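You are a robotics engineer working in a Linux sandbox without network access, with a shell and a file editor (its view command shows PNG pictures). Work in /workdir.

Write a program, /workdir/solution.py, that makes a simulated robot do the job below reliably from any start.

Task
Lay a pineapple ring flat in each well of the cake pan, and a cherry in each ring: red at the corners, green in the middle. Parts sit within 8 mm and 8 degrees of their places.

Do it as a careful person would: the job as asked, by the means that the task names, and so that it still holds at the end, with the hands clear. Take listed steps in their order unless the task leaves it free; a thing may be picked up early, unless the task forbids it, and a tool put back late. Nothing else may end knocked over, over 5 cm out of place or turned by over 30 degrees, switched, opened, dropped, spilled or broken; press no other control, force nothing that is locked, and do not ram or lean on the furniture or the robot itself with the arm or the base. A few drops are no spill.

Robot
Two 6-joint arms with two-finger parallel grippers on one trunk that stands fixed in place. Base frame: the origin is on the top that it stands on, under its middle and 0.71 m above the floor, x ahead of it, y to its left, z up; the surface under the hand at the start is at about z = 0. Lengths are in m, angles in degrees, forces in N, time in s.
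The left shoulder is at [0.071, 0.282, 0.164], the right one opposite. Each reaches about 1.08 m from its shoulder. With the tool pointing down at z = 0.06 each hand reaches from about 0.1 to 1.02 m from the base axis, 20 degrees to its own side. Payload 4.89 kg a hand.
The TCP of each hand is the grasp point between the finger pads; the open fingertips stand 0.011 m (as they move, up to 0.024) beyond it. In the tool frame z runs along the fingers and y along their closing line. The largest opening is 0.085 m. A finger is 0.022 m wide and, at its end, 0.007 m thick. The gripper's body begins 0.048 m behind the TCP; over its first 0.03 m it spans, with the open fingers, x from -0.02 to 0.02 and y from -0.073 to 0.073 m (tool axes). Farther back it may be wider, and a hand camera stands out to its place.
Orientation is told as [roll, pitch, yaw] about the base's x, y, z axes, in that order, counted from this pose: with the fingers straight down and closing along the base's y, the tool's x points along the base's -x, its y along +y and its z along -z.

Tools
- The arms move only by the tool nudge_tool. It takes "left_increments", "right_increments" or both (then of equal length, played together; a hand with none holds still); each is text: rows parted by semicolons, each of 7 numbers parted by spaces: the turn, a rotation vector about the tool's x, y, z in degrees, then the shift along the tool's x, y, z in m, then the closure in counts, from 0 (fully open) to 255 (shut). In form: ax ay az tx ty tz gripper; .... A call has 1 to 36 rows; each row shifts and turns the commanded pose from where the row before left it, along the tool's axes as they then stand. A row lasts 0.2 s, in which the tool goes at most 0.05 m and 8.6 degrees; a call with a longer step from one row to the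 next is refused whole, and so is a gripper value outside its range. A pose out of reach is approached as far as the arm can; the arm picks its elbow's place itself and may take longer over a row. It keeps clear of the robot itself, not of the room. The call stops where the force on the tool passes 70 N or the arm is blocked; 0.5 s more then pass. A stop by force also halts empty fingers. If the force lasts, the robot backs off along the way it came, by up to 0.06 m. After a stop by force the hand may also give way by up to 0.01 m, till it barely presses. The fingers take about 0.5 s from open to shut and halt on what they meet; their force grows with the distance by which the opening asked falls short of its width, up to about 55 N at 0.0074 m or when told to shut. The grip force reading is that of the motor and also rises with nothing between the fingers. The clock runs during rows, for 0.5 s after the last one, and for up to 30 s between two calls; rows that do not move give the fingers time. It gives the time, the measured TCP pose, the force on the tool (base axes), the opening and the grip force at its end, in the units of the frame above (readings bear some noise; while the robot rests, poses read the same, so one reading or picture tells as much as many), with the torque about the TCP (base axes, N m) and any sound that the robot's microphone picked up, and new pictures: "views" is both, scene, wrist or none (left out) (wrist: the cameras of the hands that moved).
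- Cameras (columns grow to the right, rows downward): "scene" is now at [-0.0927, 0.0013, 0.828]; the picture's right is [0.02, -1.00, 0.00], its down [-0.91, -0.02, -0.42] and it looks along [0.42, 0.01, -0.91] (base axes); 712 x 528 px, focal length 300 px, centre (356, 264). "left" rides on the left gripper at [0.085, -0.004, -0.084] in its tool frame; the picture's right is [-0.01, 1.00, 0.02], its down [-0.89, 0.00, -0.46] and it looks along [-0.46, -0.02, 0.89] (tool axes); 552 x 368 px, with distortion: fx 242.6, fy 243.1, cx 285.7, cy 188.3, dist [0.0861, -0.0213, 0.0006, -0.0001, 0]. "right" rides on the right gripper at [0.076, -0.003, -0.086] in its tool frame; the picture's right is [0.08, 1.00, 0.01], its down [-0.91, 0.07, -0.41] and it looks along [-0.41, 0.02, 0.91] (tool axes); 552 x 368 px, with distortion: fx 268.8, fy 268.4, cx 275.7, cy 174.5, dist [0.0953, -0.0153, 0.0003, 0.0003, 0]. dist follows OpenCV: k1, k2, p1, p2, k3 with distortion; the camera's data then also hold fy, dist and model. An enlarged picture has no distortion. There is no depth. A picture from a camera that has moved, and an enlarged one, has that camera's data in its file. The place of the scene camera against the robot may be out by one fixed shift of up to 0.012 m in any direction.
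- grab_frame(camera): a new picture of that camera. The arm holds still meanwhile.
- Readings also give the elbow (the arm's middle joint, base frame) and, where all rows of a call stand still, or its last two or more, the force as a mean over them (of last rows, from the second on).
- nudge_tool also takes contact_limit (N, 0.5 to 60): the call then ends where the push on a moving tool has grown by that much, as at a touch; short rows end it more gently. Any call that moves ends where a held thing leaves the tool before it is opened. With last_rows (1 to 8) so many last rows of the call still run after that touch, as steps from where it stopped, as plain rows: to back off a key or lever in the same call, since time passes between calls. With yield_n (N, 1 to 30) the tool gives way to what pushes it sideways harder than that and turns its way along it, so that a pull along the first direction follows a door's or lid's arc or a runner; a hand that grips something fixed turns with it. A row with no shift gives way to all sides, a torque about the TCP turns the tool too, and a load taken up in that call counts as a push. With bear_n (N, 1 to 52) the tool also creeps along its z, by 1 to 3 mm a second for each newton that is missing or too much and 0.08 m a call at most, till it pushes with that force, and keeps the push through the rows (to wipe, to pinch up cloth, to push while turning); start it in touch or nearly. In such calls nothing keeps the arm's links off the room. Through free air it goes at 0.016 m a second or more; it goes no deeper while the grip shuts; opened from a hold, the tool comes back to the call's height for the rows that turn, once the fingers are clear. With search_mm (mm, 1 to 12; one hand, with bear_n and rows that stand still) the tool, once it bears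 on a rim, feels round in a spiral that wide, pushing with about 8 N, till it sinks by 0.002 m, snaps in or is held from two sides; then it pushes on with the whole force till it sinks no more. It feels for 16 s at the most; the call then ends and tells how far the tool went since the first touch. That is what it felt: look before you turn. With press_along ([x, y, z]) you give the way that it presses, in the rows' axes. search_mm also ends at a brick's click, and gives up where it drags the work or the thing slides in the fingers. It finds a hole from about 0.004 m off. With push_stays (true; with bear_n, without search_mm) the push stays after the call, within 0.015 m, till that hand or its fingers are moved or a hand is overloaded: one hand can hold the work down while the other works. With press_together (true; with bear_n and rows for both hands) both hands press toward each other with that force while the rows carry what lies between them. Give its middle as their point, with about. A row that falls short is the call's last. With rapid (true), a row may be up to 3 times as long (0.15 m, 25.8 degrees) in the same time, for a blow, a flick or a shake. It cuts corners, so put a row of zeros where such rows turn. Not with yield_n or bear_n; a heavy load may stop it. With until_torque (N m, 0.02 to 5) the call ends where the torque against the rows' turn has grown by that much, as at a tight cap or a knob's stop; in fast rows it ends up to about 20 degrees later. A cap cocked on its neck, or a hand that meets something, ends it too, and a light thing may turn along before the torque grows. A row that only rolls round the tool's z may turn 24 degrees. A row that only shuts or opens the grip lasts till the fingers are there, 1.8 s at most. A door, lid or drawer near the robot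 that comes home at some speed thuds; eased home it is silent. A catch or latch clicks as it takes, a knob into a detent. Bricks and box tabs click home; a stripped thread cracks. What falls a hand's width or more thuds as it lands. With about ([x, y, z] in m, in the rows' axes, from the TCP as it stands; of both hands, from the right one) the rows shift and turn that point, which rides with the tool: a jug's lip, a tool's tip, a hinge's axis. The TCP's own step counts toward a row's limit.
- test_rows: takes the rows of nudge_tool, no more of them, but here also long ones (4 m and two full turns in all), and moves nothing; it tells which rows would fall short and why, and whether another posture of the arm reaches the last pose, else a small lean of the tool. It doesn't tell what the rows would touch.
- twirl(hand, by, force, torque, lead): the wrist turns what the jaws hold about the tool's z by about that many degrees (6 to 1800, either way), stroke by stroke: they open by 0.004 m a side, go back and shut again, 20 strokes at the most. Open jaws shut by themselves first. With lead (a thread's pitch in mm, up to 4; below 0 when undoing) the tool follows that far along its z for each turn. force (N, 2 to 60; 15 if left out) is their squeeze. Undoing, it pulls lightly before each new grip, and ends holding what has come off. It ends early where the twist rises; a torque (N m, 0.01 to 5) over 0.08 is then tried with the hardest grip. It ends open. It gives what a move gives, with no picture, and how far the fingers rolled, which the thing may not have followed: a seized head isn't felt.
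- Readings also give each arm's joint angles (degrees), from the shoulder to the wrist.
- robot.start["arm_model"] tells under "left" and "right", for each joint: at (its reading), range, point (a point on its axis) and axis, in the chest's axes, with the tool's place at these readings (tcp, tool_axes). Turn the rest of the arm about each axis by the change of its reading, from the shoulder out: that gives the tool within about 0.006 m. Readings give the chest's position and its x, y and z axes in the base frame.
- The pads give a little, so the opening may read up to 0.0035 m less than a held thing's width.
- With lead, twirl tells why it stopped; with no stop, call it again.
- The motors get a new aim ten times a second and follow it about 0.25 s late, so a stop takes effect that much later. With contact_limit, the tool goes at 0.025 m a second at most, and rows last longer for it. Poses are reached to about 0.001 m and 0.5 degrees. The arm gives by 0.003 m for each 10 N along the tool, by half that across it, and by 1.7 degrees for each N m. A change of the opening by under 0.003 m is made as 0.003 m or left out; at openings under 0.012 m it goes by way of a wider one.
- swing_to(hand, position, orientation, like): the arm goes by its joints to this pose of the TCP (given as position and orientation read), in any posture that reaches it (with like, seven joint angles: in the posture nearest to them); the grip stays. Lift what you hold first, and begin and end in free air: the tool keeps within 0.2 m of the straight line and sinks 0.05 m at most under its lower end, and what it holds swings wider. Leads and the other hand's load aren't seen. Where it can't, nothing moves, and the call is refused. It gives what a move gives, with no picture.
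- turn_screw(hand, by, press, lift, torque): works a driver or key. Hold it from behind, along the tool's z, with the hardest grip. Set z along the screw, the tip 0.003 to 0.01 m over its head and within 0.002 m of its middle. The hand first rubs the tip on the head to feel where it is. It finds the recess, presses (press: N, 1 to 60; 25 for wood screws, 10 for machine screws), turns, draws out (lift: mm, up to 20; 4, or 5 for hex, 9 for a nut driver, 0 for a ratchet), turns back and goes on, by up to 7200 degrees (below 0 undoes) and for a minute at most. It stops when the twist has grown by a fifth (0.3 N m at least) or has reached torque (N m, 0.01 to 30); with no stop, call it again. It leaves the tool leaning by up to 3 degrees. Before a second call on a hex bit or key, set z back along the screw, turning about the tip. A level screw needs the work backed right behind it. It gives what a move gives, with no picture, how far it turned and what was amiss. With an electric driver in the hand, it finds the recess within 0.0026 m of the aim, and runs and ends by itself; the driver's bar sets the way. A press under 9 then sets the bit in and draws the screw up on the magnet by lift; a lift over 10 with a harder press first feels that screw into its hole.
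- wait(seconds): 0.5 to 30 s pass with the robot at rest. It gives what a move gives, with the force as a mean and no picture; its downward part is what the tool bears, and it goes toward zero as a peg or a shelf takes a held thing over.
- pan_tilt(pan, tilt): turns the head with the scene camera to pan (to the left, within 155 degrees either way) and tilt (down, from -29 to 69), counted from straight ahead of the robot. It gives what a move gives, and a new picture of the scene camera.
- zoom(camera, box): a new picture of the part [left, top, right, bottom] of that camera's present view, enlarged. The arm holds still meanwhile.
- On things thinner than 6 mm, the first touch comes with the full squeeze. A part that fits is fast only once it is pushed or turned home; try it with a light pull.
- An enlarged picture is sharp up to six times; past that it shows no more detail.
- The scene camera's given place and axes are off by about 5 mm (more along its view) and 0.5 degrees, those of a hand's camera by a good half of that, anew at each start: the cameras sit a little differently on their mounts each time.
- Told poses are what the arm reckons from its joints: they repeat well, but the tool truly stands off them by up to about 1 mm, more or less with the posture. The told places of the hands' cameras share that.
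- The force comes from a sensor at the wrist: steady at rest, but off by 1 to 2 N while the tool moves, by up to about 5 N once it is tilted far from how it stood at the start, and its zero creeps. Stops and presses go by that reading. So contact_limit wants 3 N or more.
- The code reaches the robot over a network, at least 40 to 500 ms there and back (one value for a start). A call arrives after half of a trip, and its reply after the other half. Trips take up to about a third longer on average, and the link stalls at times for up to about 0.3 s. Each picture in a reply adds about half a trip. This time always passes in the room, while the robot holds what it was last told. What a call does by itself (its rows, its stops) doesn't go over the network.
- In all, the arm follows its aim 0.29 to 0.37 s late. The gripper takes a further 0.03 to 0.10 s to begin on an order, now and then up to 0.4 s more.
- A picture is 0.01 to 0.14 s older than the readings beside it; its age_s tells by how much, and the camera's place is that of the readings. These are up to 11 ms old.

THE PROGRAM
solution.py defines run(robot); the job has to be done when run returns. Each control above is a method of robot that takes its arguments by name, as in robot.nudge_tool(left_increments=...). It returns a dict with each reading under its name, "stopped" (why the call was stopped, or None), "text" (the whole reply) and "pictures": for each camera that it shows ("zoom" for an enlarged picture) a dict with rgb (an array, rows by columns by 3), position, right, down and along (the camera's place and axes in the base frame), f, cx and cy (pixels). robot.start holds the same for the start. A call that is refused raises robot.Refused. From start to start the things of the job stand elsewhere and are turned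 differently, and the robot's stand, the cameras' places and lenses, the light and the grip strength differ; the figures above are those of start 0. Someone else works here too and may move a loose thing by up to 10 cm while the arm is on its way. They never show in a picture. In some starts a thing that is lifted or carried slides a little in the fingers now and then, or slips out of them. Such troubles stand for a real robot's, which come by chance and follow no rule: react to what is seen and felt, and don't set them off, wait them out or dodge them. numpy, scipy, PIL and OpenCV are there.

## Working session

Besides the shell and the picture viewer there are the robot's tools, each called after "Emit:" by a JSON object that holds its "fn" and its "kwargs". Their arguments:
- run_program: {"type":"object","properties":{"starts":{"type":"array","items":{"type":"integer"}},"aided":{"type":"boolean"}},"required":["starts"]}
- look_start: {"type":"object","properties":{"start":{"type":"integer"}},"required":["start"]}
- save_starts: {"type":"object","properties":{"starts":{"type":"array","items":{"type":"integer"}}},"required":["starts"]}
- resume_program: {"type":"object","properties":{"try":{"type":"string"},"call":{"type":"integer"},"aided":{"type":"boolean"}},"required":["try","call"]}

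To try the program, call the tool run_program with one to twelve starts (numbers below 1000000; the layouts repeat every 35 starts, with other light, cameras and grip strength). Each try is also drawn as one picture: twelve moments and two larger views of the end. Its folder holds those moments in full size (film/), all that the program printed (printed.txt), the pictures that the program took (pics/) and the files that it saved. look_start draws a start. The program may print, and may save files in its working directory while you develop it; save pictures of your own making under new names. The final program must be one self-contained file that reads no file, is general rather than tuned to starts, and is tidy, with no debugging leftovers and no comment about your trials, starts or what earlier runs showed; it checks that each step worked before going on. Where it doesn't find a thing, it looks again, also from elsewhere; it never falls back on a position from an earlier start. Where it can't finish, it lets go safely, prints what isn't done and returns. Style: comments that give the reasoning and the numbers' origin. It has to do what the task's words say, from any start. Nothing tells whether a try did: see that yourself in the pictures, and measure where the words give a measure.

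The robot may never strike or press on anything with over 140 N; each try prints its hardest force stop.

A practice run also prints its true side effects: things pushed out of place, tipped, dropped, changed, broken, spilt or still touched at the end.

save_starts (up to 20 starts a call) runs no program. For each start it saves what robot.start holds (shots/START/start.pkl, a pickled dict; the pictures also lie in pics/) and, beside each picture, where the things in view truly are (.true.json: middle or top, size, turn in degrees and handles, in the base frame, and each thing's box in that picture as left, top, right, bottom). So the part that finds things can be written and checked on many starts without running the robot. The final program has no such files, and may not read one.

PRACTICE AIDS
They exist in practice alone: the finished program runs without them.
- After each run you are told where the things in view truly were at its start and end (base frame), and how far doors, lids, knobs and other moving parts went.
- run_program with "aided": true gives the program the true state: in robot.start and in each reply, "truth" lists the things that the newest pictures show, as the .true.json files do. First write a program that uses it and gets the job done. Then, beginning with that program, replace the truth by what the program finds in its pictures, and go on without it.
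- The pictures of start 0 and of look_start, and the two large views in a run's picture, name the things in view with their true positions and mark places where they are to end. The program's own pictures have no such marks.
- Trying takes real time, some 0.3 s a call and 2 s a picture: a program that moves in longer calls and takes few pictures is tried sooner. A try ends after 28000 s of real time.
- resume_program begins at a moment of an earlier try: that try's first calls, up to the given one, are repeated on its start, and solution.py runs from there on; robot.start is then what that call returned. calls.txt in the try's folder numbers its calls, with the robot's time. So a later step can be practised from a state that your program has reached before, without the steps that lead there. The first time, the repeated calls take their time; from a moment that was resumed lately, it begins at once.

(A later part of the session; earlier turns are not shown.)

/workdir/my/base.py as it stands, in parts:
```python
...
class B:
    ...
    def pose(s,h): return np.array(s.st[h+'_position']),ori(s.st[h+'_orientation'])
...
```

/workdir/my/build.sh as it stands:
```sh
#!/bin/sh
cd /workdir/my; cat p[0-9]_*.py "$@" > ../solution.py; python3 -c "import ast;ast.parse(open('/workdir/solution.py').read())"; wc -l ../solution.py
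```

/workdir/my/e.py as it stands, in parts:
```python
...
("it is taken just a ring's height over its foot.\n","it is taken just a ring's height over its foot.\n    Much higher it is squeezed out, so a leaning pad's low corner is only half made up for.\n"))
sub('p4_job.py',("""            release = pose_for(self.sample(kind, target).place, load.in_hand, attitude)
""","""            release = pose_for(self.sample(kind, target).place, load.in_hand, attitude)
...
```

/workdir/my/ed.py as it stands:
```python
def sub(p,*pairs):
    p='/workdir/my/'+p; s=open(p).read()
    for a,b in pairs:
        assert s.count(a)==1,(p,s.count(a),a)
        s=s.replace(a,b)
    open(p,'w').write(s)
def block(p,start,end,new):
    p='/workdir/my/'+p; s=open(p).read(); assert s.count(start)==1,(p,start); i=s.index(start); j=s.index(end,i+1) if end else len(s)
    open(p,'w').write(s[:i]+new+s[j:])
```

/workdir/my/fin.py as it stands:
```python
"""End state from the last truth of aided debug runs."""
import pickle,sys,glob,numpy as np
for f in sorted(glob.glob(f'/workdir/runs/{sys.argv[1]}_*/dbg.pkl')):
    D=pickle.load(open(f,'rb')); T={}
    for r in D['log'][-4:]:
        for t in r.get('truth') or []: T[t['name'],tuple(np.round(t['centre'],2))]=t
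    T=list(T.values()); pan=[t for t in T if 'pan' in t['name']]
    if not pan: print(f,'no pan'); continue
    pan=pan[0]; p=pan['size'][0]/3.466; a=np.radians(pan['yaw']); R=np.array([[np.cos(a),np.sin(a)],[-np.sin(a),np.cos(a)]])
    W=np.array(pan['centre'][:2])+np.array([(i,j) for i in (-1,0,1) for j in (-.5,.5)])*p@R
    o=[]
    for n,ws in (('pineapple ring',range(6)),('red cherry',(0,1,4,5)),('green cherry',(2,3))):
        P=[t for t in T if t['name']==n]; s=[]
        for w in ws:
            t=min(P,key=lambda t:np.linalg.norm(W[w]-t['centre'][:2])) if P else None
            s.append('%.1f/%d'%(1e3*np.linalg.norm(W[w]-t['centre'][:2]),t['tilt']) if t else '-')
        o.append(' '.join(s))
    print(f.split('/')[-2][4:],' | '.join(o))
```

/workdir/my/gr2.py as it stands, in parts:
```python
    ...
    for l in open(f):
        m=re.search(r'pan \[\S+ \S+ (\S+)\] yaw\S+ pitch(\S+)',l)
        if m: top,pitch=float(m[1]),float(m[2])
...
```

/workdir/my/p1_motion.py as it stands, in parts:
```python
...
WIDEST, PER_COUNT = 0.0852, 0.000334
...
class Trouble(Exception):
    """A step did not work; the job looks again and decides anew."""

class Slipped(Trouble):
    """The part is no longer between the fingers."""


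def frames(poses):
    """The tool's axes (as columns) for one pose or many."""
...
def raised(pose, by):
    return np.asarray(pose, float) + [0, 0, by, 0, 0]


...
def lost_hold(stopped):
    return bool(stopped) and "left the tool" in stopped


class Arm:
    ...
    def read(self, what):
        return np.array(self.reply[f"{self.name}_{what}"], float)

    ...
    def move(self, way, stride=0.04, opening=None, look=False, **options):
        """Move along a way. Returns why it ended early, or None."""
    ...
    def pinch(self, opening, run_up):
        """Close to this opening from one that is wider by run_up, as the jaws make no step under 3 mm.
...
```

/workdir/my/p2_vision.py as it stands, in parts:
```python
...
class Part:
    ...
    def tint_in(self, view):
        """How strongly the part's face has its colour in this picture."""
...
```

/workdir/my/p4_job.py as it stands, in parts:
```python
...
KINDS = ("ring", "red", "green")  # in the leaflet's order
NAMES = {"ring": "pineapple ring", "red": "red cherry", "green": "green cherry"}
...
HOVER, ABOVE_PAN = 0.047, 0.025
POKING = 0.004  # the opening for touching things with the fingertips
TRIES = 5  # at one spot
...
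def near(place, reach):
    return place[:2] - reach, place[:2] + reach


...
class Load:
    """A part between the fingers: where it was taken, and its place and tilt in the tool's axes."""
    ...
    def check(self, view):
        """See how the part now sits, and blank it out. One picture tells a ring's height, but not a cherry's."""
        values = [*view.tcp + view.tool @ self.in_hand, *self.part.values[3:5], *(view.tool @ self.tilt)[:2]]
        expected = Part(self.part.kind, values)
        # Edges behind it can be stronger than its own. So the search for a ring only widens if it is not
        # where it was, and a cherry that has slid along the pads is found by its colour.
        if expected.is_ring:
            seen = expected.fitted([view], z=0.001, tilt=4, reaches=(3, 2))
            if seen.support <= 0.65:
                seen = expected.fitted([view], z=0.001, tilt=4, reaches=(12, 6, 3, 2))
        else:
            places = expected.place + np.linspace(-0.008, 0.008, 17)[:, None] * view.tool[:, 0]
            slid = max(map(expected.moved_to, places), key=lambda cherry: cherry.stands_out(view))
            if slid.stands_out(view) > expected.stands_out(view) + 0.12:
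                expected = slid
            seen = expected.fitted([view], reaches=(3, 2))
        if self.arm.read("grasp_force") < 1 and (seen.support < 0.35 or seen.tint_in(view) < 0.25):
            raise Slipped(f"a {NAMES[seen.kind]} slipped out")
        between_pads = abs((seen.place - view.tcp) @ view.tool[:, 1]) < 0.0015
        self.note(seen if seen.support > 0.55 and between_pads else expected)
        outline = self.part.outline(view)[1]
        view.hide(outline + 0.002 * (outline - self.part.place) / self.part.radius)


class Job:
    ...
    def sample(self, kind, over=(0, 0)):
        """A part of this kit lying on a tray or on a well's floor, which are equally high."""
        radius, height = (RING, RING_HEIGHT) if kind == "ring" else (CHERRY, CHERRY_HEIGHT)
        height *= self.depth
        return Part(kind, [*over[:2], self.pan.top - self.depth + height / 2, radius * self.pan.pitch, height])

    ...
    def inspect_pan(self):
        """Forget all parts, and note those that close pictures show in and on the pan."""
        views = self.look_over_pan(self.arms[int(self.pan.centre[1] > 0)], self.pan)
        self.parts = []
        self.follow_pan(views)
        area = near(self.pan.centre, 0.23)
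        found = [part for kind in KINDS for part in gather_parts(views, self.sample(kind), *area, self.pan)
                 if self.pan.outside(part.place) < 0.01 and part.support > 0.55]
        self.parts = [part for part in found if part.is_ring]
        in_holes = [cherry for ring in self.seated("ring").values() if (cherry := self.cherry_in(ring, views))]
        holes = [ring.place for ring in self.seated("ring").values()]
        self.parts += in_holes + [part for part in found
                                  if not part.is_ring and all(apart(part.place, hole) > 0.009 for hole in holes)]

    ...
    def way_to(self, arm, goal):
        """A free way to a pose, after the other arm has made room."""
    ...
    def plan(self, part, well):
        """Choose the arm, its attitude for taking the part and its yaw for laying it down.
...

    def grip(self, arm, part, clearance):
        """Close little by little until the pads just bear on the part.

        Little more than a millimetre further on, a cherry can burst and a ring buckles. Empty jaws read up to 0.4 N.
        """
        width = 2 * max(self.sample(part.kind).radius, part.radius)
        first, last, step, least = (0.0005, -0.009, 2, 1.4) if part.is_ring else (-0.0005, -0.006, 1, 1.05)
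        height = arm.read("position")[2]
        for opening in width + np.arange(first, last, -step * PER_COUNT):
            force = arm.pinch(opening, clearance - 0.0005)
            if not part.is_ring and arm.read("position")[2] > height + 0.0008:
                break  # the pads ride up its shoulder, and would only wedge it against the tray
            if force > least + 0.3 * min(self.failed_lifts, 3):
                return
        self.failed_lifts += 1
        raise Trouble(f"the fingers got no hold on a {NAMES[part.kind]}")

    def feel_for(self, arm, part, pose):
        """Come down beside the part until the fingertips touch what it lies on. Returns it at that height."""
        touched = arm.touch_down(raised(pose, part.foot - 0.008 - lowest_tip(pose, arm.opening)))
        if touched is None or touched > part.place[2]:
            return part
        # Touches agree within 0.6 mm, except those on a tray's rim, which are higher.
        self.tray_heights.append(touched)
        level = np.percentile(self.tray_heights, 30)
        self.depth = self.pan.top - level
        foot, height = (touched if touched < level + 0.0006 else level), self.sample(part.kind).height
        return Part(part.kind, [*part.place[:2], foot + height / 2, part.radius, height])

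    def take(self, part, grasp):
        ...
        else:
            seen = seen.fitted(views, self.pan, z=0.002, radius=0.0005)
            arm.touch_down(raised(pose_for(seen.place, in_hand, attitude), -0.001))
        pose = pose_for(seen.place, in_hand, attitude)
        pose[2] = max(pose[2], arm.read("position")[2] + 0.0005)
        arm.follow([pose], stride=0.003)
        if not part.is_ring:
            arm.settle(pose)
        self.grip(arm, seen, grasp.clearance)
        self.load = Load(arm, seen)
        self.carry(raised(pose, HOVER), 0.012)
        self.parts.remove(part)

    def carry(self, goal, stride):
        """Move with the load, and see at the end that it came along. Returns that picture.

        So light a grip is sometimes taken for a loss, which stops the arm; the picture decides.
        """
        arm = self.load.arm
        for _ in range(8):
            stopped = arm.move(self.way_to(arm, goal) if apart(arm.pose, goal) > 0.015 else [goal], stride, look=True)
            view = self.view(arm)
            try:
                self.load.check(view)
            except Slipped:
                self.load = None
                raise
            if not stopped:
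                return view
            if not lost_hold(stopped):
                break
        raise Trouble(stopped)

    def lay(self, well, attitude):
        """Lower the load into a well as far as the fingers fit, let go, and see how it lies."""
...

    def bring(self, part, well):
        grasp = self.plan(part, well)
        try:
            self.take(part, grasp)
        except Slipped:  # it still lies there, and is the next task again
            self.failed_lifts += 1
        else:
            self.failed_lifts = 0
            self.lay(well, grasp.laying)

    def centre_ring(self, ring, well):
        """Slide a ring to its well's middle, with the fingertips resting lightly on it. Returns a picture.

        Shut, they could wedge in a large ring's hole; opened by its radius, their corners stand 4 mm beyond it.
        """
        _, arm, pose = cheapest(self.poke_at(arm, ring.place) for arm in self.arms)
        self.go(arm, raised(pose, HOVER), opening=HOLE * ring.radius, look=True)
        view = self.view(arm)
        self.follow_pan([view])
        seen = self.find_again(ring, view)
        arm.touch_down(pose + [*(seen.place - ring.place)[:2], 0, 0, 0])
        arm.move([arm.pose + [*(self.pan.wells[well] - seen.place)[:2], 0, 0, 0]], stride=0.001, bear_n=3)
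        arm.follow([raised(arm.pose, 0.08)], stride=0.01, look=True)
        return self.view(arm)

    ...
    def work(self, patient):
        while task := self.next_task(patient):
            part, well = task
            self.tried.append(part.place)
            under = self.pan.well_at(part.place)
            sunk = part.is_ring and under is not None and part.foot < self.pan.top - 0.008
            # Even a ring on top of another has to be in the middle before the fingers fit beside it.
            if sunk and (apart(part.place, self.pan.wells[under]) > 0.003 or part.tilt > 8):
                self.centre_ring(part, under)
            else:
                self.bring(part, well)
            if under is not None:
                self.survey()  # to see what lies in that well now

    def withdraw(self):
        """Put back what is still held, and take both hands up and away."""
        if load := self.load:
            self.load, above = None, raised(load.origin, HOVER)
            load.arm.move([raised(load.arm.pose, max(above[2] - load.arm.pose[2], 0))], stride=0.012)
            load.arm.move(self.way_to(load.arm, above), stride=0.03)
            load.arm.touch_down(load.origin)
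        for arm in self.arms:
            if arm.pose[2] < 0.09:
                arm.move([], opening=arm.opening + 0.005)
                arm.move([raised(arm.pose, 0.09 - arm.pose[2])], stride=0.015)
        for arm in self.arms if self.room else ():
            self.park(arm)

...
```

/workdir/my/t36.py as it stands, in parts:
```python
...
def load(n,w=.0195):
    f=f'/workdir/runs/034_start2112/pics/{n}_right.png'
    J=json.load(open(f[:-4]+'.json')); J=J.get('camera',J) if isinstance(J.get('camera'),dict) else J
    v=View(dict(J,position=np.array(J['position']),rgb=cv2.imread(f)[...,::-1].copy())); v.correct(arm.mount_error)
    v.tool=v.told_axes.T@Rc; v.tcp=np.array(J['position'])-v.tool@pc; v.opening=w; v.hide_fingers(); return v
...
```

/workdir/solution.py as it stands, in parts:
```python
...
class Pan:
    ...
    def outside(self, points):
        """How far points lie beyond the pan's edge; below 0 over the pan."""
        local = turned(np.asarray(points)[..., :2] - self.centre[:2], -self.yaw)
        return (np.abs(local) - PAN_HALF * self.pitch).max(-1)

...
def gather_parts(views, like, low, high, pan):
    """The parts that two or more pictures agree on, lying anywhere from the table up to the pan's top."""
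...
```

View /workdir/my/a.png

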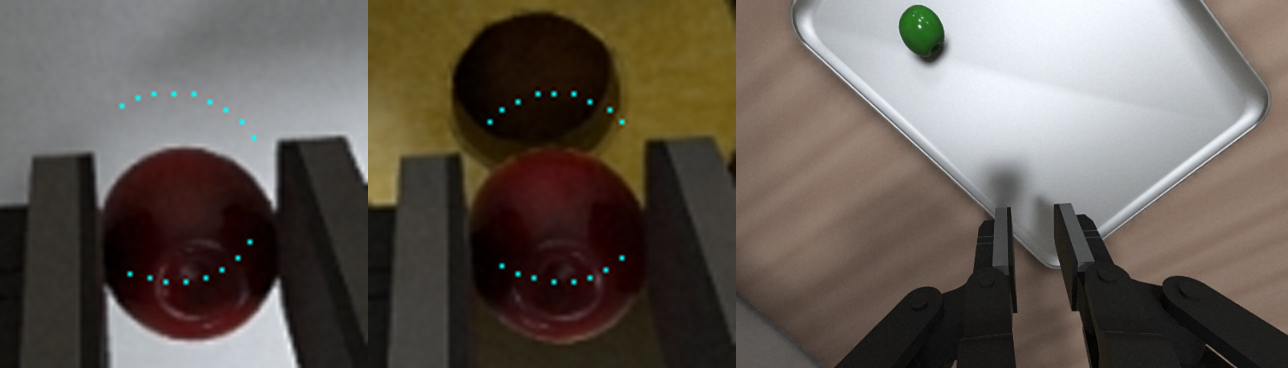

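```bash
cd /workdir/my; python3 - <<'E'
from ed import *
sub('p1_motion.py',('''class Slipped(Trouble):
    """The part is no longer between the fingers."""


''',''))
sub('p4_job.py',
('''        if self.arm.read("grasp_force") < 1 and (seen.support < 0.35 or seen.tint_in(view) < 0.25):
            raise Slipped(f"a {NAMES[seen.kind]} slipped out")
''','''        # In shadow a cherry's outline fades, but its colour is still stronger than that of the sugar behind it.
        vivid = not seen.is_ring and seen.tint_in(view) > self.arm.sugar_tint + 0.3
        if self.arm.read("grasp_force") < 1 and not vivid and (seen.support < 0.35 or seen.tint_in(view) < 0.25):
            raise Trouble(f"a {NAMES[seen.kind]} slipped out")
'''),
('''        self.grip(arm, seen, grasp.clearance)
        self.load = Load(arm, seen)
        self.carry(raised(pose, HOVER), 0.012)
        self.parts.remove(part)
''','''        try:
            self.grip(arm, seen, pose, grasp.clearance)
            self.load = Load(arm, seen)
            self.carry(raised(pose, HOVER), 0.012)
        except Trouble:
            self.failed_lifts += 1
            raise
        self.failed_lifts = 0
        self.parts.remove(part)
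'''),
('''            try:
                self.load.check(view)
            except Slipped:
                self.load = None
                raise
''','''            self.load.check(view)
'''),
('''                self.bring(part, well)
''','''                grasp = self.plan(part, well)
                self.take(part, grasp)
                self.lay(well, grasp.laying)
'''),
('''        """Put back what is still held, and take both hands up and away."""
        if load := self.load:
            self.load, above = None, raised(load.origin, HOVER)
            load.arm.move([raised(load.arm.pose, max(above[2] - load.arm.pose[2], 0))], stride=0.012)
            load.arm.move(self.way_to(load.arm, above), stride=0.03)
''','''        """Put back what is held, even if it seems to have slipped out, and take both hands up and away."""
        if load := self.load:
            self.load = None
            load.arm.move([raised(load.arm.pose, max(CLEAR - load.arm.pose[2], 0))], stride=0.012)
            for _ in range(4):
                if not lost_hold(load.arm.move(self.way_to(load.arm, raised(load.origin, HOVER)), stride=0.03)):
                    break
'''),
('''            if arm.pose[2] < 0.09:
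''','''            if arm.pose[2] < CLEAR:
'''),
('''raised(arm.pose, 0.09 - arm.pose[2])''','''raised(arm.pose, CLEAR - arm.pose[2])'''),
('''POKING = 0.004 ''','''CLEAR = 0.09  # with the TCP this high, the fingertips pass over a ring that leans on the pan
POKING = 0.004 '''))
block('p4_job.py','    def bring(self','    def centre_ring(','')
block('p4_job.py','    def grip(self','    def feel_for(','''    def grip(self, arm, part, pose, clearance):
        """Close little by little until the pads just bear on the part.

        Little more than a millimetre further on, a cherry can burst and a ring buckles. Empty jaws read up to 0.4 N.
        """
        width = 2 * max(self.sample(part.kind).radius, part.radius)
        spare, last, step, least = (0.0005, -0.009, 2, 1.4) if part.is_ring else (-0.0005, -0.005, 1, 1.05)
        for _ in range(24):
            force = arm.pinch(width + spare, clearance - 0.0005)
            rise = arm.read("position")[2] - pose[2]
            # The hand can creep up by a millimetre, and pads on a cherry's shoulder would squeeze it out.
            if not part.is_ring and rise > 0.0005:
                arm.move([], opening=width + spare + clearance)
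                arm.move([raised(arm.pose, min(pose[2] - arm.read("position")[2], -0.0004))])
                spare = min(spare + rise, -0.0005)  # lower down the cherry is about that much wider
            elif force > least + 0.3 * min(self.failed_lifts, 3):
                return
            elif (spare := spare - step * PER_COUNT) < last:
                break
        raise Trouble(f"the fingers got no hold on a {NAMES[part.kind]}")

''')
E
grep -n "Slipped\|bring" p[0-9]_*.py; awk 'length>120' p[0-9]_*.py; sed -n '/def withdraw/,/def not_done/p' p4_job.py
cat > zz_false.py <<'E'


_ck=Load.check; _n={'n':0}
def _ck2(s,view):
    _n['n']+=1
    if _n['n'] in (5,24,29): raise Trouble('FALSE slip injected')
    return _ck(s,view)
Load.check=_ck2
E
./build.sh zz_debug.py zz_false.py
```

```text
p3_plan.py:71:    """The pose with this yaw and lean that brings a point of the hand to a place."""
    def withdraw(self):
        """Put back what is held, even if it seems to have slipped out, and take both hands up and away."""
        if load := self.load:
            self.load = None
            load.arm.move([raised(load.arm.pose, max(CLEAR - load.arm.pose[2], 0))], stride=0.012)
            for _ in range(4):
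                if not lost_hold(load.arm.move(self.way_to(load.arm, raised(load.origin, HOVER)), stride=0.03)):
                    break
            load.arm.touch_down(load.origin)
        for arm in self.arms:
            if arm.pose[2] < CLEAR:
                arm.move([], opening=arm.opening + 0.005)
                arm.move([raised(arm.pose, CLEAR - arm.pose[2])], stride=0.015)
        for arm in self.arms if self.room else ():
            self.park(arm)

    def not_done(self):
1521 ../solution.py
```

Emit:
{"fn": "run_program", "kwargs": {"starts": [142,2112,2100,70,2122,161], "aided": true}}

```text
start 142: the program ran to its end; ended at 1226 s after 430 calls; force stops 0; side effects: none; picture: runs/036_start142/film.png
truly, at the start (base frame, m): grey cake pan middle [0.219, -0.085, 0.013], turned 48.0 degrees; pineapple ring middle [0.218, 0.288, 0.008], turned 76.0 degrees; pineapple ring middle [0.197, 0.207, 0.008], turned 123.0 degrees; pineapple ring middle [0.299, 0.267, 0.008], turned 170.0 degrees; pineapple ring middle [0.279, 0.187, 0.008], turned -143.0 degrees; pineapple ring middle [0.38, 0.246, 0.008], turned -96.0 degrees; pineapple ring middle [0.36, 0.166, 0.008], turned -49.0 degrees; red cherry middle [0.237, -0.312, 0.01], turned 117.0 degrees; green cherry middle [0.292, -0.41, 0.01], turned -125.0 degrees; red cherry middle [0.271, -0.383, 0.01], turned 37.0 degrees; green cherry middle [0.303, -0.322, 0.01], turned -57.0 degrees; red cherry middle [0.332, -0.352, 0.01], turned 22.0 degrees; lid middle [0.372, -0.549, 0.087], turned -22.0 degrees; cake leaflet middle [0.507, -0.105, 0.126], turned -102.0 degrees; apricot jam jar middle [0.372, -0.549, 0.044], turned -22.0 degrees; small steel tray middle [0.289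, -0.345, 0.002], turned -123.0 degrees
truly, at the end (base frame, m): grey cake pan middle [0.219, -0.085, 0.013], turned 48.0 degrees; pineapple ring middle [0.188, -0.054, 0.008], turned 77.0 degrees; pineapple ring middle [0.131, -0.118, 0.008], turned 138.0 degrees; pineapple ring middle [0.306, -0.05, 0.008], turned 170.0 degrees; pineapple ring middle [0.195, -0.175, 0.008], turned -142.0 degrees; pineapple ring middle [0.242, 0.005, 0.008], turned -69.0 degrees; pineapple ring middle [0.252, -0.113, 0.008], turned -49.0 degrees; red cherry middle [0.307, -0.05, 0.01], turned 119.0 degrees; green cherry middle [0.253, -0.114, 0.01], turned -126.0 degrees; red cherry middle [0.243, 0.003, 0.01], turned 123.0 degrees; red cherry middle [0.132, -0.118, 0.01], turned 37.0 degrees; green cherry middle [0.188, -0.055, 0.01], turned -56.0 degrees; red cherry middle [0.196, -0.175, 0.01], turned 84.0 degrees
truly, parts that move: microwave time dial turns from 0 (shut) to 330 (open) degrees: 0 at the start, 0 to 0 on the way, 0 at the end; microwave start button slides from 0 (shut) to 2 (open) mm: -0 at the start, -0 to -0 on the way, -0 at the end
Looking again: FALSE slip injected
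Looking again: FALSE slip injected
Looking again: FALSE slip injected
Done: each well holds its ring and its cherry.

start 2112: the program ran to its end; ended at 1272 s after 459 calls; force stops 0; side effects: none; picture: runs/036_start2112/film.png
truly, at the start (base frame, m): grey cake pan middle [0.31, 0.084, 0.01], turned -92.0 degrees; pineapple ring middle [0.245, 0.372, 0.003], turned 140.0 degrees; pineapple ring middle [0.339, 0.478, 0.003], turned -173.0 degrees; pineapple ring middle [0.345, 0.378, 0.003], turned -126.0 degrees; pineapple ring middle [0.44, 0.483, 0.003], turned -79.0 degrees; pineapple ring middle [0.446, 0.384, 0.003], turned -32.0 degrees; red cherry middle [0.281, -0.287, 0.007], turned -6.0 degrees; green cherry middle [0.414, -0.328, 0.007], turned 166.0 degrees; red cherry middle [0.323, -0.32, 0.007], turned 111.0 degrees; red cherry middle [0.355, -0.309, 0.007], turned -101.0 degrees; green cherry middle [0.419, -0.224, 0.007], turned -84.0 degrees; red cherry middle [0.362, -0.243, 0.007], turned 14.0 degrees; cake leaflet middle [0.569, 0.064, 0.124], turned -88.0 degrees; large steel tray middle [0.342, 0.428, -0.004], turned -87.0 degrees; small steel tray middle [0.356, -0.287, -0.004], turned -80.0 degrees
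truly, at the end (base frame, m): grey cake pan middle [0.311, 0.084, 0.01], turned -92.0 degrees; pineapple ring middle [0.362, 0.082, 0.004], turned 92.0 degrees; pineapple ring middle [0.255, -0.019, 0.004], turned 140.0 degrees; pineapple ring middle [0.264, 0.188, 0.004], turned -173.0 degrees; pineapple ring middle [0.359, -0.023, 0.004], turned -125.0 degrees; pineapple ring middle [0.367, 0.183, 0.004], turned -79.0 degrees; pineapple ring middle [0.256, 0.085, 0.004], turned -32.0 degrees; red cherry middle [0.366, 0.185, 0.007], turned -8.0 degrees; green cherry middle [0.363, 0.081, 0.007], turned 165.0 degrees; red cherry middle [0.359, -0.024, 0.007], turned 111.0 degrees; red cherry middle [0.255, -0.019, 0.007], turned -70.0 degrees; green cherry middle [0.257, 0.085, 0.007], turned -85.0 degrees; red cherry middle [0.264, 0.189, 0.007], turned 14.0 degrees
Looking again: FALSE slip injected
Looking again: FALSE slip injected
Looking again: a red cherry is not where it was
Looking again: FALSE slip injected
Done: each well holds its ring and its cherry.

start 2100: the program ran to its end; ended at 1106 s after 425 calls; force stops 0; side effects: none; picture: runs/036_start2100/film.png
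truly, at the start (base frame, m): grey cake pan middle [0.281, 0.027, 0.016], turned -83.0 degrees; pineapple ring middle [0.216, 0.424, 0.01], turned 95.0 degrees; pineapple ring middle [0.224, 0.33, 0.01], turned 142.0 degrees; pineapple ring middle [0.3, 0.431, 0.01], turned -171.0 degrees; pineapple ring middle [0.308, 0.338, 0.01], turned -124.0 degrees; pineapple ring middle [0.383, 0.439, 0.01], turned -77.0 degrees; pineapple ring middle [0.392, 0.345, 0.01], turned -30.0 degrees; red cherry middle [0.284, -0.345, 0.013], turned -78.0 degrees; green cherry middle [0.239, -0.212, 0.013], turned -114.0 degrees; red cherry middle [0.28, -0.245, 0.013], turned -29.0 degrees; red cherry middle [0.323, -0.251, 0.013], turned 83.0 degrees; green cherry middle [0.208, -0.28, 0.013], turned 21.0 degrees; red cherry middle [0.234, -0.307, 0.013], turned -95.0 degrees; lid middle [0.542, 0.289, 0.1], turned 101.0 degrees; tea tin middle [0.542, 0.289, 0.052], turned 101.0 degrees; cake leaflet middle [0.566, -0.074, 0.124], turned -92.0 degrees
truly, at the end (base frame, m): grey cake pan middle [0.281, 0.027, 0.016], turned -83.0 degrees; pineapple ring middle [0.318, 0.13, 0.01], turned 94.0 degrees; pineapple ring middle [0.234, 0.02, 0.01], turned 143.0 degrees; pineapple ring middle [0.221, 0.118, 0.01], turned -171.0 degrees; pineapple ring middle [0.342, -0.064, 0.01], turned -121.0 degrees; pineapple ring middle [0.33, 0.033, 0.01], turned -75.0 degrees; pineapple ring middle [0.248, -0.078, 0.01], turned -30.0 degrees; red cherry middle [0.246, -0.077, 0.013], turned -77.0 degrees; green cherry middle [0.33, 0.035, 0.013], turned -113.0 degrees; red cherry middle [0.317, 0.131, 0.013], turned -27.0 degrees; red cherry middle [0.221, 0.116, 0.013], turned 82.0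 degrees; green cherry middle [0.232, 0.021, 0.013], turned 21.0 degrees; red cherry middle [0.341, -0.063, 0.013], turned -96.0 degrees
Looking again: FALSE slip injected
Looking again: FALSE slip injected
Looking again: FALSE slip injected
Done: each well holds its ring and its cherry.

start 70: the program ran to its end; ended at 1185 s after 456 calls; force stops 0; side effects: none; picture: runs/036_start70/film.png
truly, at the start (base frame, m): grey cake pan middle [0.281, 0.027, 0.016], turned -83.0 degrees; pineapple ring middle [0.216, 0.424, 0.01], turned 95.0 degrees; pineapple ring middle [0.224, 0.33, 0.01], turned 142.0 degrees; pineapple ring middle [0.3, 0.431, 0.01], turned -171.0 degrees; pineapple ring middle [0.308, 0.338, 0.01], turned -124.0 degrees; pineapple ring middle [0.383, 0.439, 0.01], turned -77.0 degrees; pineapple ring middle [0.392, 0.345, 0.01], turned -30.0 degrees; red cherry middle [0.284, -0.345, 0.013], turned -78.0 degrees; green cherry middle [0.239, -0.212, 0.013], turned -114.0 degrees; red cherry middle [0.28, -0.245, 0.013], turned -29.0 degrees; red cherry middle [0.323, -0.251, 0.013], turned 83.0 degrees; green cherry middle [0.208, -0.28, 0.013], turned 21.0 degrees; red cherry middle [0.234, -0.307, 0.013], turned -95.0 degrees; cake leaflet middle [0.568, -0.074, 0.124], turned -92.0 degrees; lid middle [0.542, 0.289, 0.1], turned 101.0 degrees; lid middle [0.534, 0.532, 0.1], turned -94.0 degrees
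truly, at the end (base frame, m): grey cake pan middle [0.281, 0.027, 0.016], turned -83.0 degrees; pineapple ring middle [0.319, 0.13, 0.01], turned 50.0 degrees; pineapple ring middle [0.233, 0.02, 0.01], turned 142.0 degrees; pineapple ring middle [0.22, 0.119, 0.01], turned -171.0 degrees; pineapple ring middle [0.343, -0.063, 0.01], turned -140.0 degrees; pineapple ring middle [0.33, 0.033, 0.01], turned -77.0 degrees; pineapple ring middle [0.247, -0.077, 0.01], turned -30.0 degrees; red cherry middle [0.246, -0.076, 0.013], turned -76.0 degrees; green cherry middle [0.331, 0.034, 0.013], turned -112.0 degrees; red cherry middle [0.319, 0.131, 0.013], turned -27.0 degrees; red cherry middle [0.22, 0.119, 0.013], turned 83.0 degrees; green cherry middle [0.233, 0.022, 0.013], turned 21.0 degrees; red cherry middle [0.342, -0.062, 0.013], turned -96.0 degrees
Looking again: FALSE slip injected
Looking again: a pineapple ring is not where it was
Looking again: FALSE slip injected
Looking again: FALSE slip injected
Done: each well holds its ring and its cherry.

start 2122: the program ran to its end; ended at 1128 s after 429 calls; force stops 0; side effects: none; picture: runs/036_start2122/film.png
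truly, at the start (base frame, m): grey cake pan middle [0.359, 0.033, 0.017], turned 83.0 degrees; pineapple ring middle [0.253, 0.359, 0.011], turned 145.0 degrees; pineapple ring middle [0.343, 0.476, 0.011], turned -168.0 degrees; pineapple ring middle [0.359, 0.375, 0.011], turned -121.0 degrees; pineapple ring middle [0.449, 0.491, 0.011], turned -74.0 degrees; pineapple ring middle [0.464, 0.391, 0.011], turned -27.0 degrees; red cherry middle [0.453, -0.27, 0.014], turned -66.0 degrees; green cherry middle [0.399, -0.257, 0.014], turned 71.0 degrees; red cherry middle [0.328, -0.355, 0.014], turned 48.0 degrees; red cherry middle [0.445, -0.335, 0.014], turned 81.0 degrees; green cherry middle [0.33, -0.276, 0.014], turned -50.0 degrees; red cherry middle [0.411, -0.31, 0.014], turned 178.0 degrees; lid middle [0.641, -0.333, 0.114], turned 94.0 degrees; tea tin middle [0.641, -0.333, 0.06], turned 94.0 degrees; cake leaflet middle [0.659, 0.125, 0.134], turned -80.0 degrees; small steel tray middle [0.403, -0.299, 0.003], turned -89.0 degrees
truly, at the end (base frame, m): grey cake pan middle [0.359, 0.033, 0.017], turned 83.0 degrees; pineapple ring middle [0.304, 0.04, 0.011], turned 98.0 degrees; pineapple ring middle [0.399, -0.083, 0.011], turned 147.0 degrees; pineapple ring middle [0.428, 0.135, 0.011], turned 178.0 degrees; pineapple ring middle [0.291, -0.069, 0.011], turned -120.0 degrees; pineapple ring middle [0.319, 0.147, 0.011], turned -58.0 degrees; pineapple ring middle [0.413, 0.027, 0.011], turned -27.0 degrees; red cherry middle [0.32, 0.149, 0.014], turned -68.0 degrees; green cherry middle [0.304, 0.039, 0.014], turned 71.0 degrees; red cherry middle [0.398, -0.084, 0.014], turned 48.0 degrees; red cherry middle [0.292, -0.069, 0.014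], turned 79.0 degrees; green cherry middle [0.413, 0.025, 0.014], turned -50.0 degrees; red cherry middle [0.428, 0.134, 0.014], turned 177.0 degrees
Looking again: FALSE slip injected
Looking again: FALSE slip injected
Looking again: FALSE slip injected
Done: each well holds its ring and its cherry.

start 161: the program ran to its end; ended at 1370 s after 509 calls; force stops 0; side effects: none; picture: runs/036_start161/film.png
truly, at the start (base frame, m): grey cake pan middle [0.349, -0.016, 0.013], turned -99.0 degrees; pineapple ring middle [0.352, 0.401, 0.006], turned 81.0 degrees; pineapple ring middle [0.335, 0.296, 0.006], turned 128.0 degrees; pineapple ring middle [0.449, 0.385, 0.006], turned 175.0 degrees; pineapple ring middle [0.432, 0.279, 0.006], turned -138.0 degrees; pineapple ring middle [0.546, 0.369, 0.006], turned -91.0 degrees; pineapple ring middle [0.529, 0.263, 0.006], turned -44.0 degrees; red cherry middle [0.177, -0.244, 0.01], turned 78.0 degrees; green cherry middle [0.227, -0.262, 0.01], turned -48.0 degrees; red cherry middle [0.156, -0.31, 0.01], turned -14.0 degrees; red cherry middle [0.262, -0.344, 0.01], turned -95.0 degrees; green cherry middle [0.267, -0.27, 0.01], turned -67.0 degrees; red cherry middle [0.193, -0.304, 0.01], turned 32.0 degrees; cake leaflet middle [0.6, -0.181, 0.133], turned -99.0 degrees; lid middle [0.657, 0.171, 0.095], turned 88.0 degrees; spice jar middle [0.657, 0.171, 0.048], turned 88.0 degrees
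truly, at the end (base frame, m): grey cake pan middle [0.349, -0.016, 0.013], turned -99.0 degrees; pineapple ring middle [0.312, 0.098, 0.007], turned 81.0 degrees; pineapple ring middle [0.404, -0.027, 0.007], turned 128.0 degrees; pineapple ring middle [0.297, -0.008, 0.007], turned 175.0 degrees; pineapple ring middle [0.387, -0.131, 0.007], turned -139.0 degrees; pineapple ring middle [0.42, 0.081, 0.007], turned -90.0 degrees; pineapple ring middle [0.282, -0.116, 0.007], turned -31.0 degrees; red cherry middle [0.42, 0.08, 0.01], turned 135.0 degrees; green cherry middle [0.404, -0.024, 0.01], turned -48.0 degrees; red cherry middle [0.387, -0.13, 0.01], turned -11.0 degrees; red cherry middle [0.281, -0.114, 0.01], turned -97.0 degrees; green cherry middle [0.298, -0.009, 0.01], turned -65.0 degrees; red cherry middle [0.314, 0.098, 0.01], turned 32.0 degrees
Looking again: FALSE slip injected
Looking again: a pineapple ring is not where it was
Looking again: a red cherry is not where it was
Looking again: FALSE slip injected
Looking again: FALSE slip injected
Done: each well holds its ring and its cherry.
```

```bash
cd /workdir/my; ./build.sh; python3 fin.py 036; for d in ../runs/036_*; do echo "== $d"; grep -n "TROUBLE\|SOUND\|passed its" $d/dbg.txt | grep -v FALSE | cut -c1-300; done; grep -n "ttilt \([3-9]\|[1-9][0-9]\)" ../runs/036_*/dbg.txt | grep -v ring | cut -c9-170 | head; python3 - <<'E'
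import glob,re
for f in sorted(glob.glob('/workdir/runs/036_*/dbg.txt')):
    o=[]
    for l in open(f):
        m=re.search(r'PLAN (\w+)',l)
        if m: kind=m[1]
        m=re.search(r"  grip (\S+) (\S+) \[.*?\] (\[.*\])",l)
        if m and kind!='ring':
            P=[tuple(map(float,x.split(':'))) for x in eval(m[3])]; o.append('%d/%d/%.1fN/%+.1f'%(len(P),sum(b[0]>=a[0] for a,b in zip(P,P[1:])),max(p[1] for p in P),P[-1][2]-P[0][2]))
    print(f.split('/')[-2],*o)
E
```

```text
1434 ../solution.py
start142 0.9/0 1.5/0 1.9/0 3.0/0 0.8/0 1.9/0 | 1.9/0 1.2/0 1.2/0 2.3/0 | 3.1/0 2.0/0
start161 1.4/0 2.0/0 0.5/0 3.7/0 4.0/0 2.8/0 | 1.2/0 2.0/0 1.8/0 2.3/0 | 1.9/0 2.6/0
start2100 0.7/0 1.1/0 1.6/0 0.9/0 4.4/0 1.3/0 | 1.3/0 1.9/0 2.3/0 0.3/0 | 0.9/0 2.3/0
start2112 1.1/0 2.3/0 3.6/0 0.5/0 2.1/0 2.3/0 | 0.9/0 0.2/0 2.1/0 3.3/0 | 2.7/0 1.3/0
start2122 1.6/0 1.0/0 0.6/0 1.1/0 1.9/0 0.9/0 | 3.0/0 0.7/0 1.8/0 2.2/0 | 1.4/0 1.2/0
start70 2.0/0 1.9/0 1.1/0 0.9/0 3.0/0 2.1/0 | 2.0/0 2.5/0 1.6/0 1.7/0 | 0.9/0 2.2/0
== ../runs/036_start142
== ../runs/036_start161
64: 295.9 TROUBLE in find_again pic 36 a pineapple ring is not where it was 
65: 295.9 TROUBLE in centre_ring pic 36 a pineapple ring is not where it was 
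178: 669.0 TROUBLE in find_again pic 83 a red cherry is not where it was 
== ../runs/036_start2100
== ../runs/036_start2112
203: 763.0 TROUBLE in find_again pic 92 a red cherry is not where it was 
== ../runs/036_start2122
== ../runs/036_start70
63: 286.0 TROUBLE in find_again pic 36 a pineapple ring is not where it was 
64: 286.0 TROUBLE in centre_ring pic 36 a pineapple ring is not where it was 
036_start142 8/0/2.5N/+0.0 8/0/2.5N/+0.1 5/0/2.2N/+0.0 5/0/1.1N/-0.1 8/1/2.3N/-1.1 6/0/1.8N/-0.3 4/0/2.0N/-0.1 6/0/2.3N/+0.2
036_start161 9/0/2.2N/+0.2 8/0/2.4N/+0.2 12/1/2.9N/-0.6 9/0/2.3N/-0.6 8/0/2.6N/-0.4 10/0/3.6N/+0.1 7/0/1.6N/-0.2 10/0/3.3N/-0.2
036_start2100 9/0/2.7N/+0.2 6/0/1.1N/-0.2 5/0/2.3N/+0.3 11/0/2.8N/+0.5 9/1/1.9N/-1.1 5/1/1.2N/-1.2 6/0/1.9N/-0.3 7/0/1.3N/+0.0
036_start2112 6/0/1.2N/-0.2 9/0/1.9N/+0.3 7/0/1.5N/+0.0 8/1/1.7N/-0.9 8/1/1.2N/-0.6 7/0/1.8N/-0.6 7/0/1.5N/-0.3 8/0/1.9N/-0.1
036_start2122 7/0/2.2N/+0.1 8/0/2.5N/+0.0 6/0/2.4N/-0.3 7/2/1.4N/-1.4 6/0/2.0N/-0.1 8/0/1.7N/+0.7 7/0/1.5N/+0.1 6/0/1.2N/-0.1
036_start70 8/0/2.0N/+0.0 10/1/2.1N/-0.7 3/0/1.4N/-0.1 10/0/2.1N/+0.6 11/1/1.9N/-0.7 7/0/1.2N/-0.6 8/0/2.1N/-0.2 9/0/2.1N/-0.3
```

```bash
cd /workdir/my; for s in 161 70; do sed -n 45,64p ../runs/036_start$s/dbg.txt | grep -v "^ *red\|^ *green" | cut -c1-135; done
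```

```text
 261.2      pan s0.90 pan [349.5, -16.5, 30.8] yaw81.7 pitch107.1 err [0.5, -0.5, -0.2]
 261.2 inspect pic 35 
        ring [281.7, -115.1, 8.1] r32.3 h14.2 tilt0.0 s0.95 err [0.7, -0.1, 1.1] ttilt 0 seat 1 
        ring [314.7, 102.3, 3.4] r33.3 h14.2 tilt17.1 s0.61 err [-20.3, -193.7, -2.6] ttilt 0 seat None 
        ring [421.2, 77.7, 3.0] r33.1 h14.2 tilt11.9 s0.57 err [-10.8, -202.3, -3.0] ttilt 0 seat 4
 261.2 stock depth 31.8 pan [349.5, -16.5, 30.8] yaw81.7 pitch107.1 err [0.5, -0.5, -0.2] [0.556, 0.754, 0.679] 
        ring [281.7, -115.1, 8.1] r32.3 h14.2 tilt0.0 s0.95 err [0.7, -0.1, 1.1] ttilt 0 seat 1 
        ring [314.7, 102.3, 3.4] r33.3 h14.2 tilt17.1 s0.61 err [-20.3, -193.7, -2.6] ttilt 0 seat None 
        ring [421.2, 77.7, 3.0] r33.1 h14.2 tilt11.9 s0.57 err [-10.8, -202.3, -3.0] ttilt 0 seat 4 
        ring [334.6, 296.1, 7.7] r32.3 h14.2 tilt0.0 s0.88 err [-0.4, 0.1, 1.7] ttilt 0 seat None 
        ring [432.0, 280.8, 7.4] r32.5 h14.2 tilt0.0 s0.93 err [-0.0, 0.8, 1.4] ttilt 0 seat None 
        ring [448.8, 386.4, 6.2] r32.6 h14.2 tilt0.0 s0.96 err [-0.2, 1.4, 0.2] ttilt 0 seat None 
 295.9      pan s0.86 pan [349.4, -16.5, 30.8] yaw81.2 pitch107.1 err [0.4, -0.5, -0.2]
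 295.9 TROUBLE in find_again pic 36 a pineapple ring is not where it was 
 257.4      pan s0.86 pan [281.2, 27.8, 32.3] yaw97.5 pitch97.1 err [0.2, 0.8, 0.3]
 257.4 inspect pic 35 
        ring [246.2, -76.1, 12.3] r29.5 h12.9 tilt0.0 s0.97 err [0.2, 0.9, 2.3] ttilt 0 seat 1 
        ring [349.9, -63.6, 5.9] r29.9 h12.9 tilt17.6 s0.59 err [103.9, 13.4, -4.1] ttilt 0 seat None
 257.4 stock depth 29.0 pan [281.2, 27.8, 32.3] yaw97.5 pitch97.1 err [0.2, 0.8, 0.3] [0.559, 0.679, 0.559] 
        ring [246.2, -76.1, 12.3] r29.5 h12.9 tilt0.0 s0.97 err [0.2, 0.9, 2.3] ttilt 0 seat 1 
        ring [349.9, -63.6, 5.9] r29.9 h12.9 tilt17.6 s0.59 err [103.9, 13.4, -4.1] ttilt 0 seat None 
        ring [301.1, 430.6, 10.7] r29.7 h12.9 tilt0.0 s0.97 err [1.1, -0.4, 0.7] ttilt 0 seat None 
        ring [310.5, 337.8, 9.9] r29.7 h12.9 tilt0.0 s0.97 err [1.5, -0.2, -0.1] ttilt 0 seat None 
        ring [384.6, 437.6, 12.4] r29.4 h12.9 tilt0.0 s0.99 err [1.6, -1.4, 2.4] ttilt 0 seat None 
        ring [225.5, 330.0, 9.6] r29.5 h12.9 tilt0.0 s0.97 err [0.5, 0.0, -0.4] ttilt 0 seat None 
 286.0      pan s0.80 pan [281.6, 27.4, 32.3] yaw97.5 pitch97.1 err [0.6, 0.4, 0.3]
 286.0 TROUBLE in find_again pic 36 a pineapple ring is not where it was 
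 286.0 TROUBLE in centre_ring pic 36 a pineapple ring is not where it was 
```

```bash
cd /workdir/my; python3 - <<'E'
from ed import *
sub('p4_job.py',('''        area = near(self.pan.centre, 0.23)
        found = [part for kind in KINDS for part in gather_parts(views, self.sample(kind), *area, self.pan)
                 if self.pan.outside(part.place) < 0.01 and part.support > 0.55]
''','''        area, floor = near(self.pan.centre, 0.23), self.pan.top - self.depth
        # The sugar in an empty well can pass for a tilted ring, but only for one that reaches through the floor.
        found = [part for kind in KINDS for part in gather_parts(views, self.sample(kind), *area, self.pan)
                 if self.pan.outside(part.place) < 0.01 and part.support > 0.55 and part.foot > floor - 0.006]
'''))
import glob,re,numpy as np
real=[];ph=[]
for f in glob.glob('/workdir/runs/0[23]*/dbg.txt'):
    on=False; top=depth=None
    for l in open(f):
        m=re.search(r'pan \[\S+ \S+ (\S+)\] yaw',l)
        if m: top=float(m[1])
        m=re.search(r'depth ([\d.]+)',l)
        if m: depth=float(m[1])
        if not l.startswith('        '): on='inspect pic' in l; continue
        m=re.search(r'ring \[\S+ \S+ (\S+)\] r(\S+) h(\S+) tilt(\S+) s(\S+) err (\[.*?\])',l)
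        if on and m and depth:
            z,r,h,t,s=map(float,m.groups()[:5]); t=np.radians(t); e=np.hypot(*eval(m[6])[:2])
            (real if e<10 else ph).append((round(z-h/2*np.cos(t)-r*np.sin(t)-top+depth,1),s))
print(len(real),[tuple(map(float,x)) for x in sorted(real)[:4]],'others',[tuple(map(float,x)) for x in sorted(ph)[:12]])
E
./build.sh; awk 'length>120' p[0-9]_*.py; md5sum ../solution.py; cp ../solution.py cand_037.py
```

```text
1168 [(0.6, 0.94), (0.6, 0.97), (0.6, 1.0), (0.7, 0.88)] others [(-12.6, 0.59), (-12.2, 0.61), (-9.8, 0.57), (-8.6, 0.6), (-8.2, 0.55), (0.9, 0.57)]
1435 ../solution.py
d27adffc9a57d64b3aa2bbc5e90e27ab  ../solution.py
```

```bash
cd /workdir && md5sum solution.py my/cand_037.py && wc -l solution.py && ls && ls my | head -80 && cat my/ver.py && cat my/up.py
```

```text
d27adffc9a57d64b3aa2bbc5e90e27ab  solution.py
d27adffc9a57d64b3aa2bbc5e90e27ab  my/cand_037.py
1435 solution.py
my
pics
runs
shots
solution.py
start0
a.png
b.png
base.py
build.sh
c35.py
c35b.py
cal.pkl
cam.py
cand_034.py
cand_037.py
ch.py
ch0.pkl
ch0.txt
ch1.pkl
ch1.txt
ch2.py
data.py
e.py
ed.py
ev.sh
ex.py
fin.py
final_029.py
fl.py
fp.py
gr.py
gr2.py
grid.py
hc.py
hc0.pkl
hc1.pkl
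hc2.py
lib.py
m1.py
mv.py
o0.txt
o1.txt
ov.py
ov0.png
ov1.png
ov2.png
ov2.py
p1_motion.py
p2_vision.py
p3_plan.py
p4_job.py
sl.py
slides.py
sum.py
t.py
t1.py
t10.py
t11.py
t12.py
t13.py
t14.py
t15.py
t2.py
t28.py
t3.py
t31.py
t32.py
t33.py
t35.py
t36.py
t4.py
t5.py
t6.py
t7.py
t8.py
t9.py
top.py
un.py
up.py
up2.py
ver.py
zz_bias.py
zz_debug.py
zz_drop.py
"""Offsets from the wells, from the true end positions (mm): pan x y yaw | 6 rings | cherries r g r r g r."""
import pickle,glob,sys,numpy as np
pitch={}
for f in sorted(glob.glob('/workdir/runs/0*/dbg.pkl')):
    n=int(f.split('start')[1].split('/')[0])%35
    if n in pitch: continue
    P=[t for r in pickle.load(open(f,'rb'))['log'][:8] for t in r.get('truth') or [] if 'cake pan' in t['name']]
    if P: pitch[n]=P[0]['size'][0]/3.466*1e3
for l in sys.stdin:
    v=np.array(l.replace('|',' ').split(),float); s=int(v[0]); a=np.radians(v[3]); P=v[4:].reshape(12,2)
    W=v[1:3]+np.array([(i,j) for i in (-1,0,1) for j in (-.5,.5)])*pitch[s%35]@np.array([[np.cos(a),np.sin(a)],[-np.sin(a),np.cos(a)]])
    d=lambda ws,ks:max(np.linalg.norm(W[w]-P[ks],axis=1).min() for w in ws)
    print(s,'worst ring %.1f red %.1f green %.1f'%(d(range(6),list(range(6))),d((0,1,4,5),[6,8,9,11]),d((2,3),[7,10])))
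"""Each cherry at the end of unaided runs, from the most overhead of the last four pictures; offsets by picture."""
from lib import *
import json
def load(f):
    J=json.load(open(f[:-4]+'.json')); J=J.get('camera',J) if isinstance(J.get('camera'),dict) else J
    return View(dict(J,position=np.array(J['position']),rgb=cv2.imread(f)[...,::-1].copy()))
rows=[]
for d in sorted(glob.glob(f'/workdir/runs/{sys.argv[1]}_*')):
    V=[load(f) for f in sorted(glob.glob(d+'/pics/*.png'))[-4:]]
    pan=search_pan(V,(0.02,-.42),(.65,.42),.028,np.arange(.078,.117,.003)); e,pan,s=calibrate(V,pan)
    ims=[];off=[]
    for w in pan.wells:
        r=Part('ring',[*w[:2],pan.top-.023,RING*pan.pitch,.013]).fitted(V,pan,z=.003,radius=.001,reaches=(8,5,3,2)); off.append(apart(r.place,w)*1e3)
        P=r.place+UP*.0115*pan.pitch/.097
        def crop_(v):
            g=level_grid(*near(P,.017),.00034)[:100,:100]; return v.colours(v.project(np.dstack([g,np.full(g.shape[:2],P[2])])))
        C=sorted(((apart(v.position,P)/(v.position[2]-P[2])+3*(np.max([tint(crop_(v),k) for k in KINDS],0)<.25).mean(),i) for i,v in enumerate(V)))
        ims.append((255*(crop_(V[C[0][1]])/255)**.65).astype(np.uint8))
    print(d[-4:],'%.2f'%s,np.round(off,1)); label(ims[0],d[-4:]); rows.append(np.hstack(ims+[np.zeros((100,10,3),np.uint8)]))
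h=len(rows)//2
cv2.imwrite('a.png',np.hstack([np.vstack(rows[:h]),np.vstack(rows[h:2*h])])[...,::-1])
```

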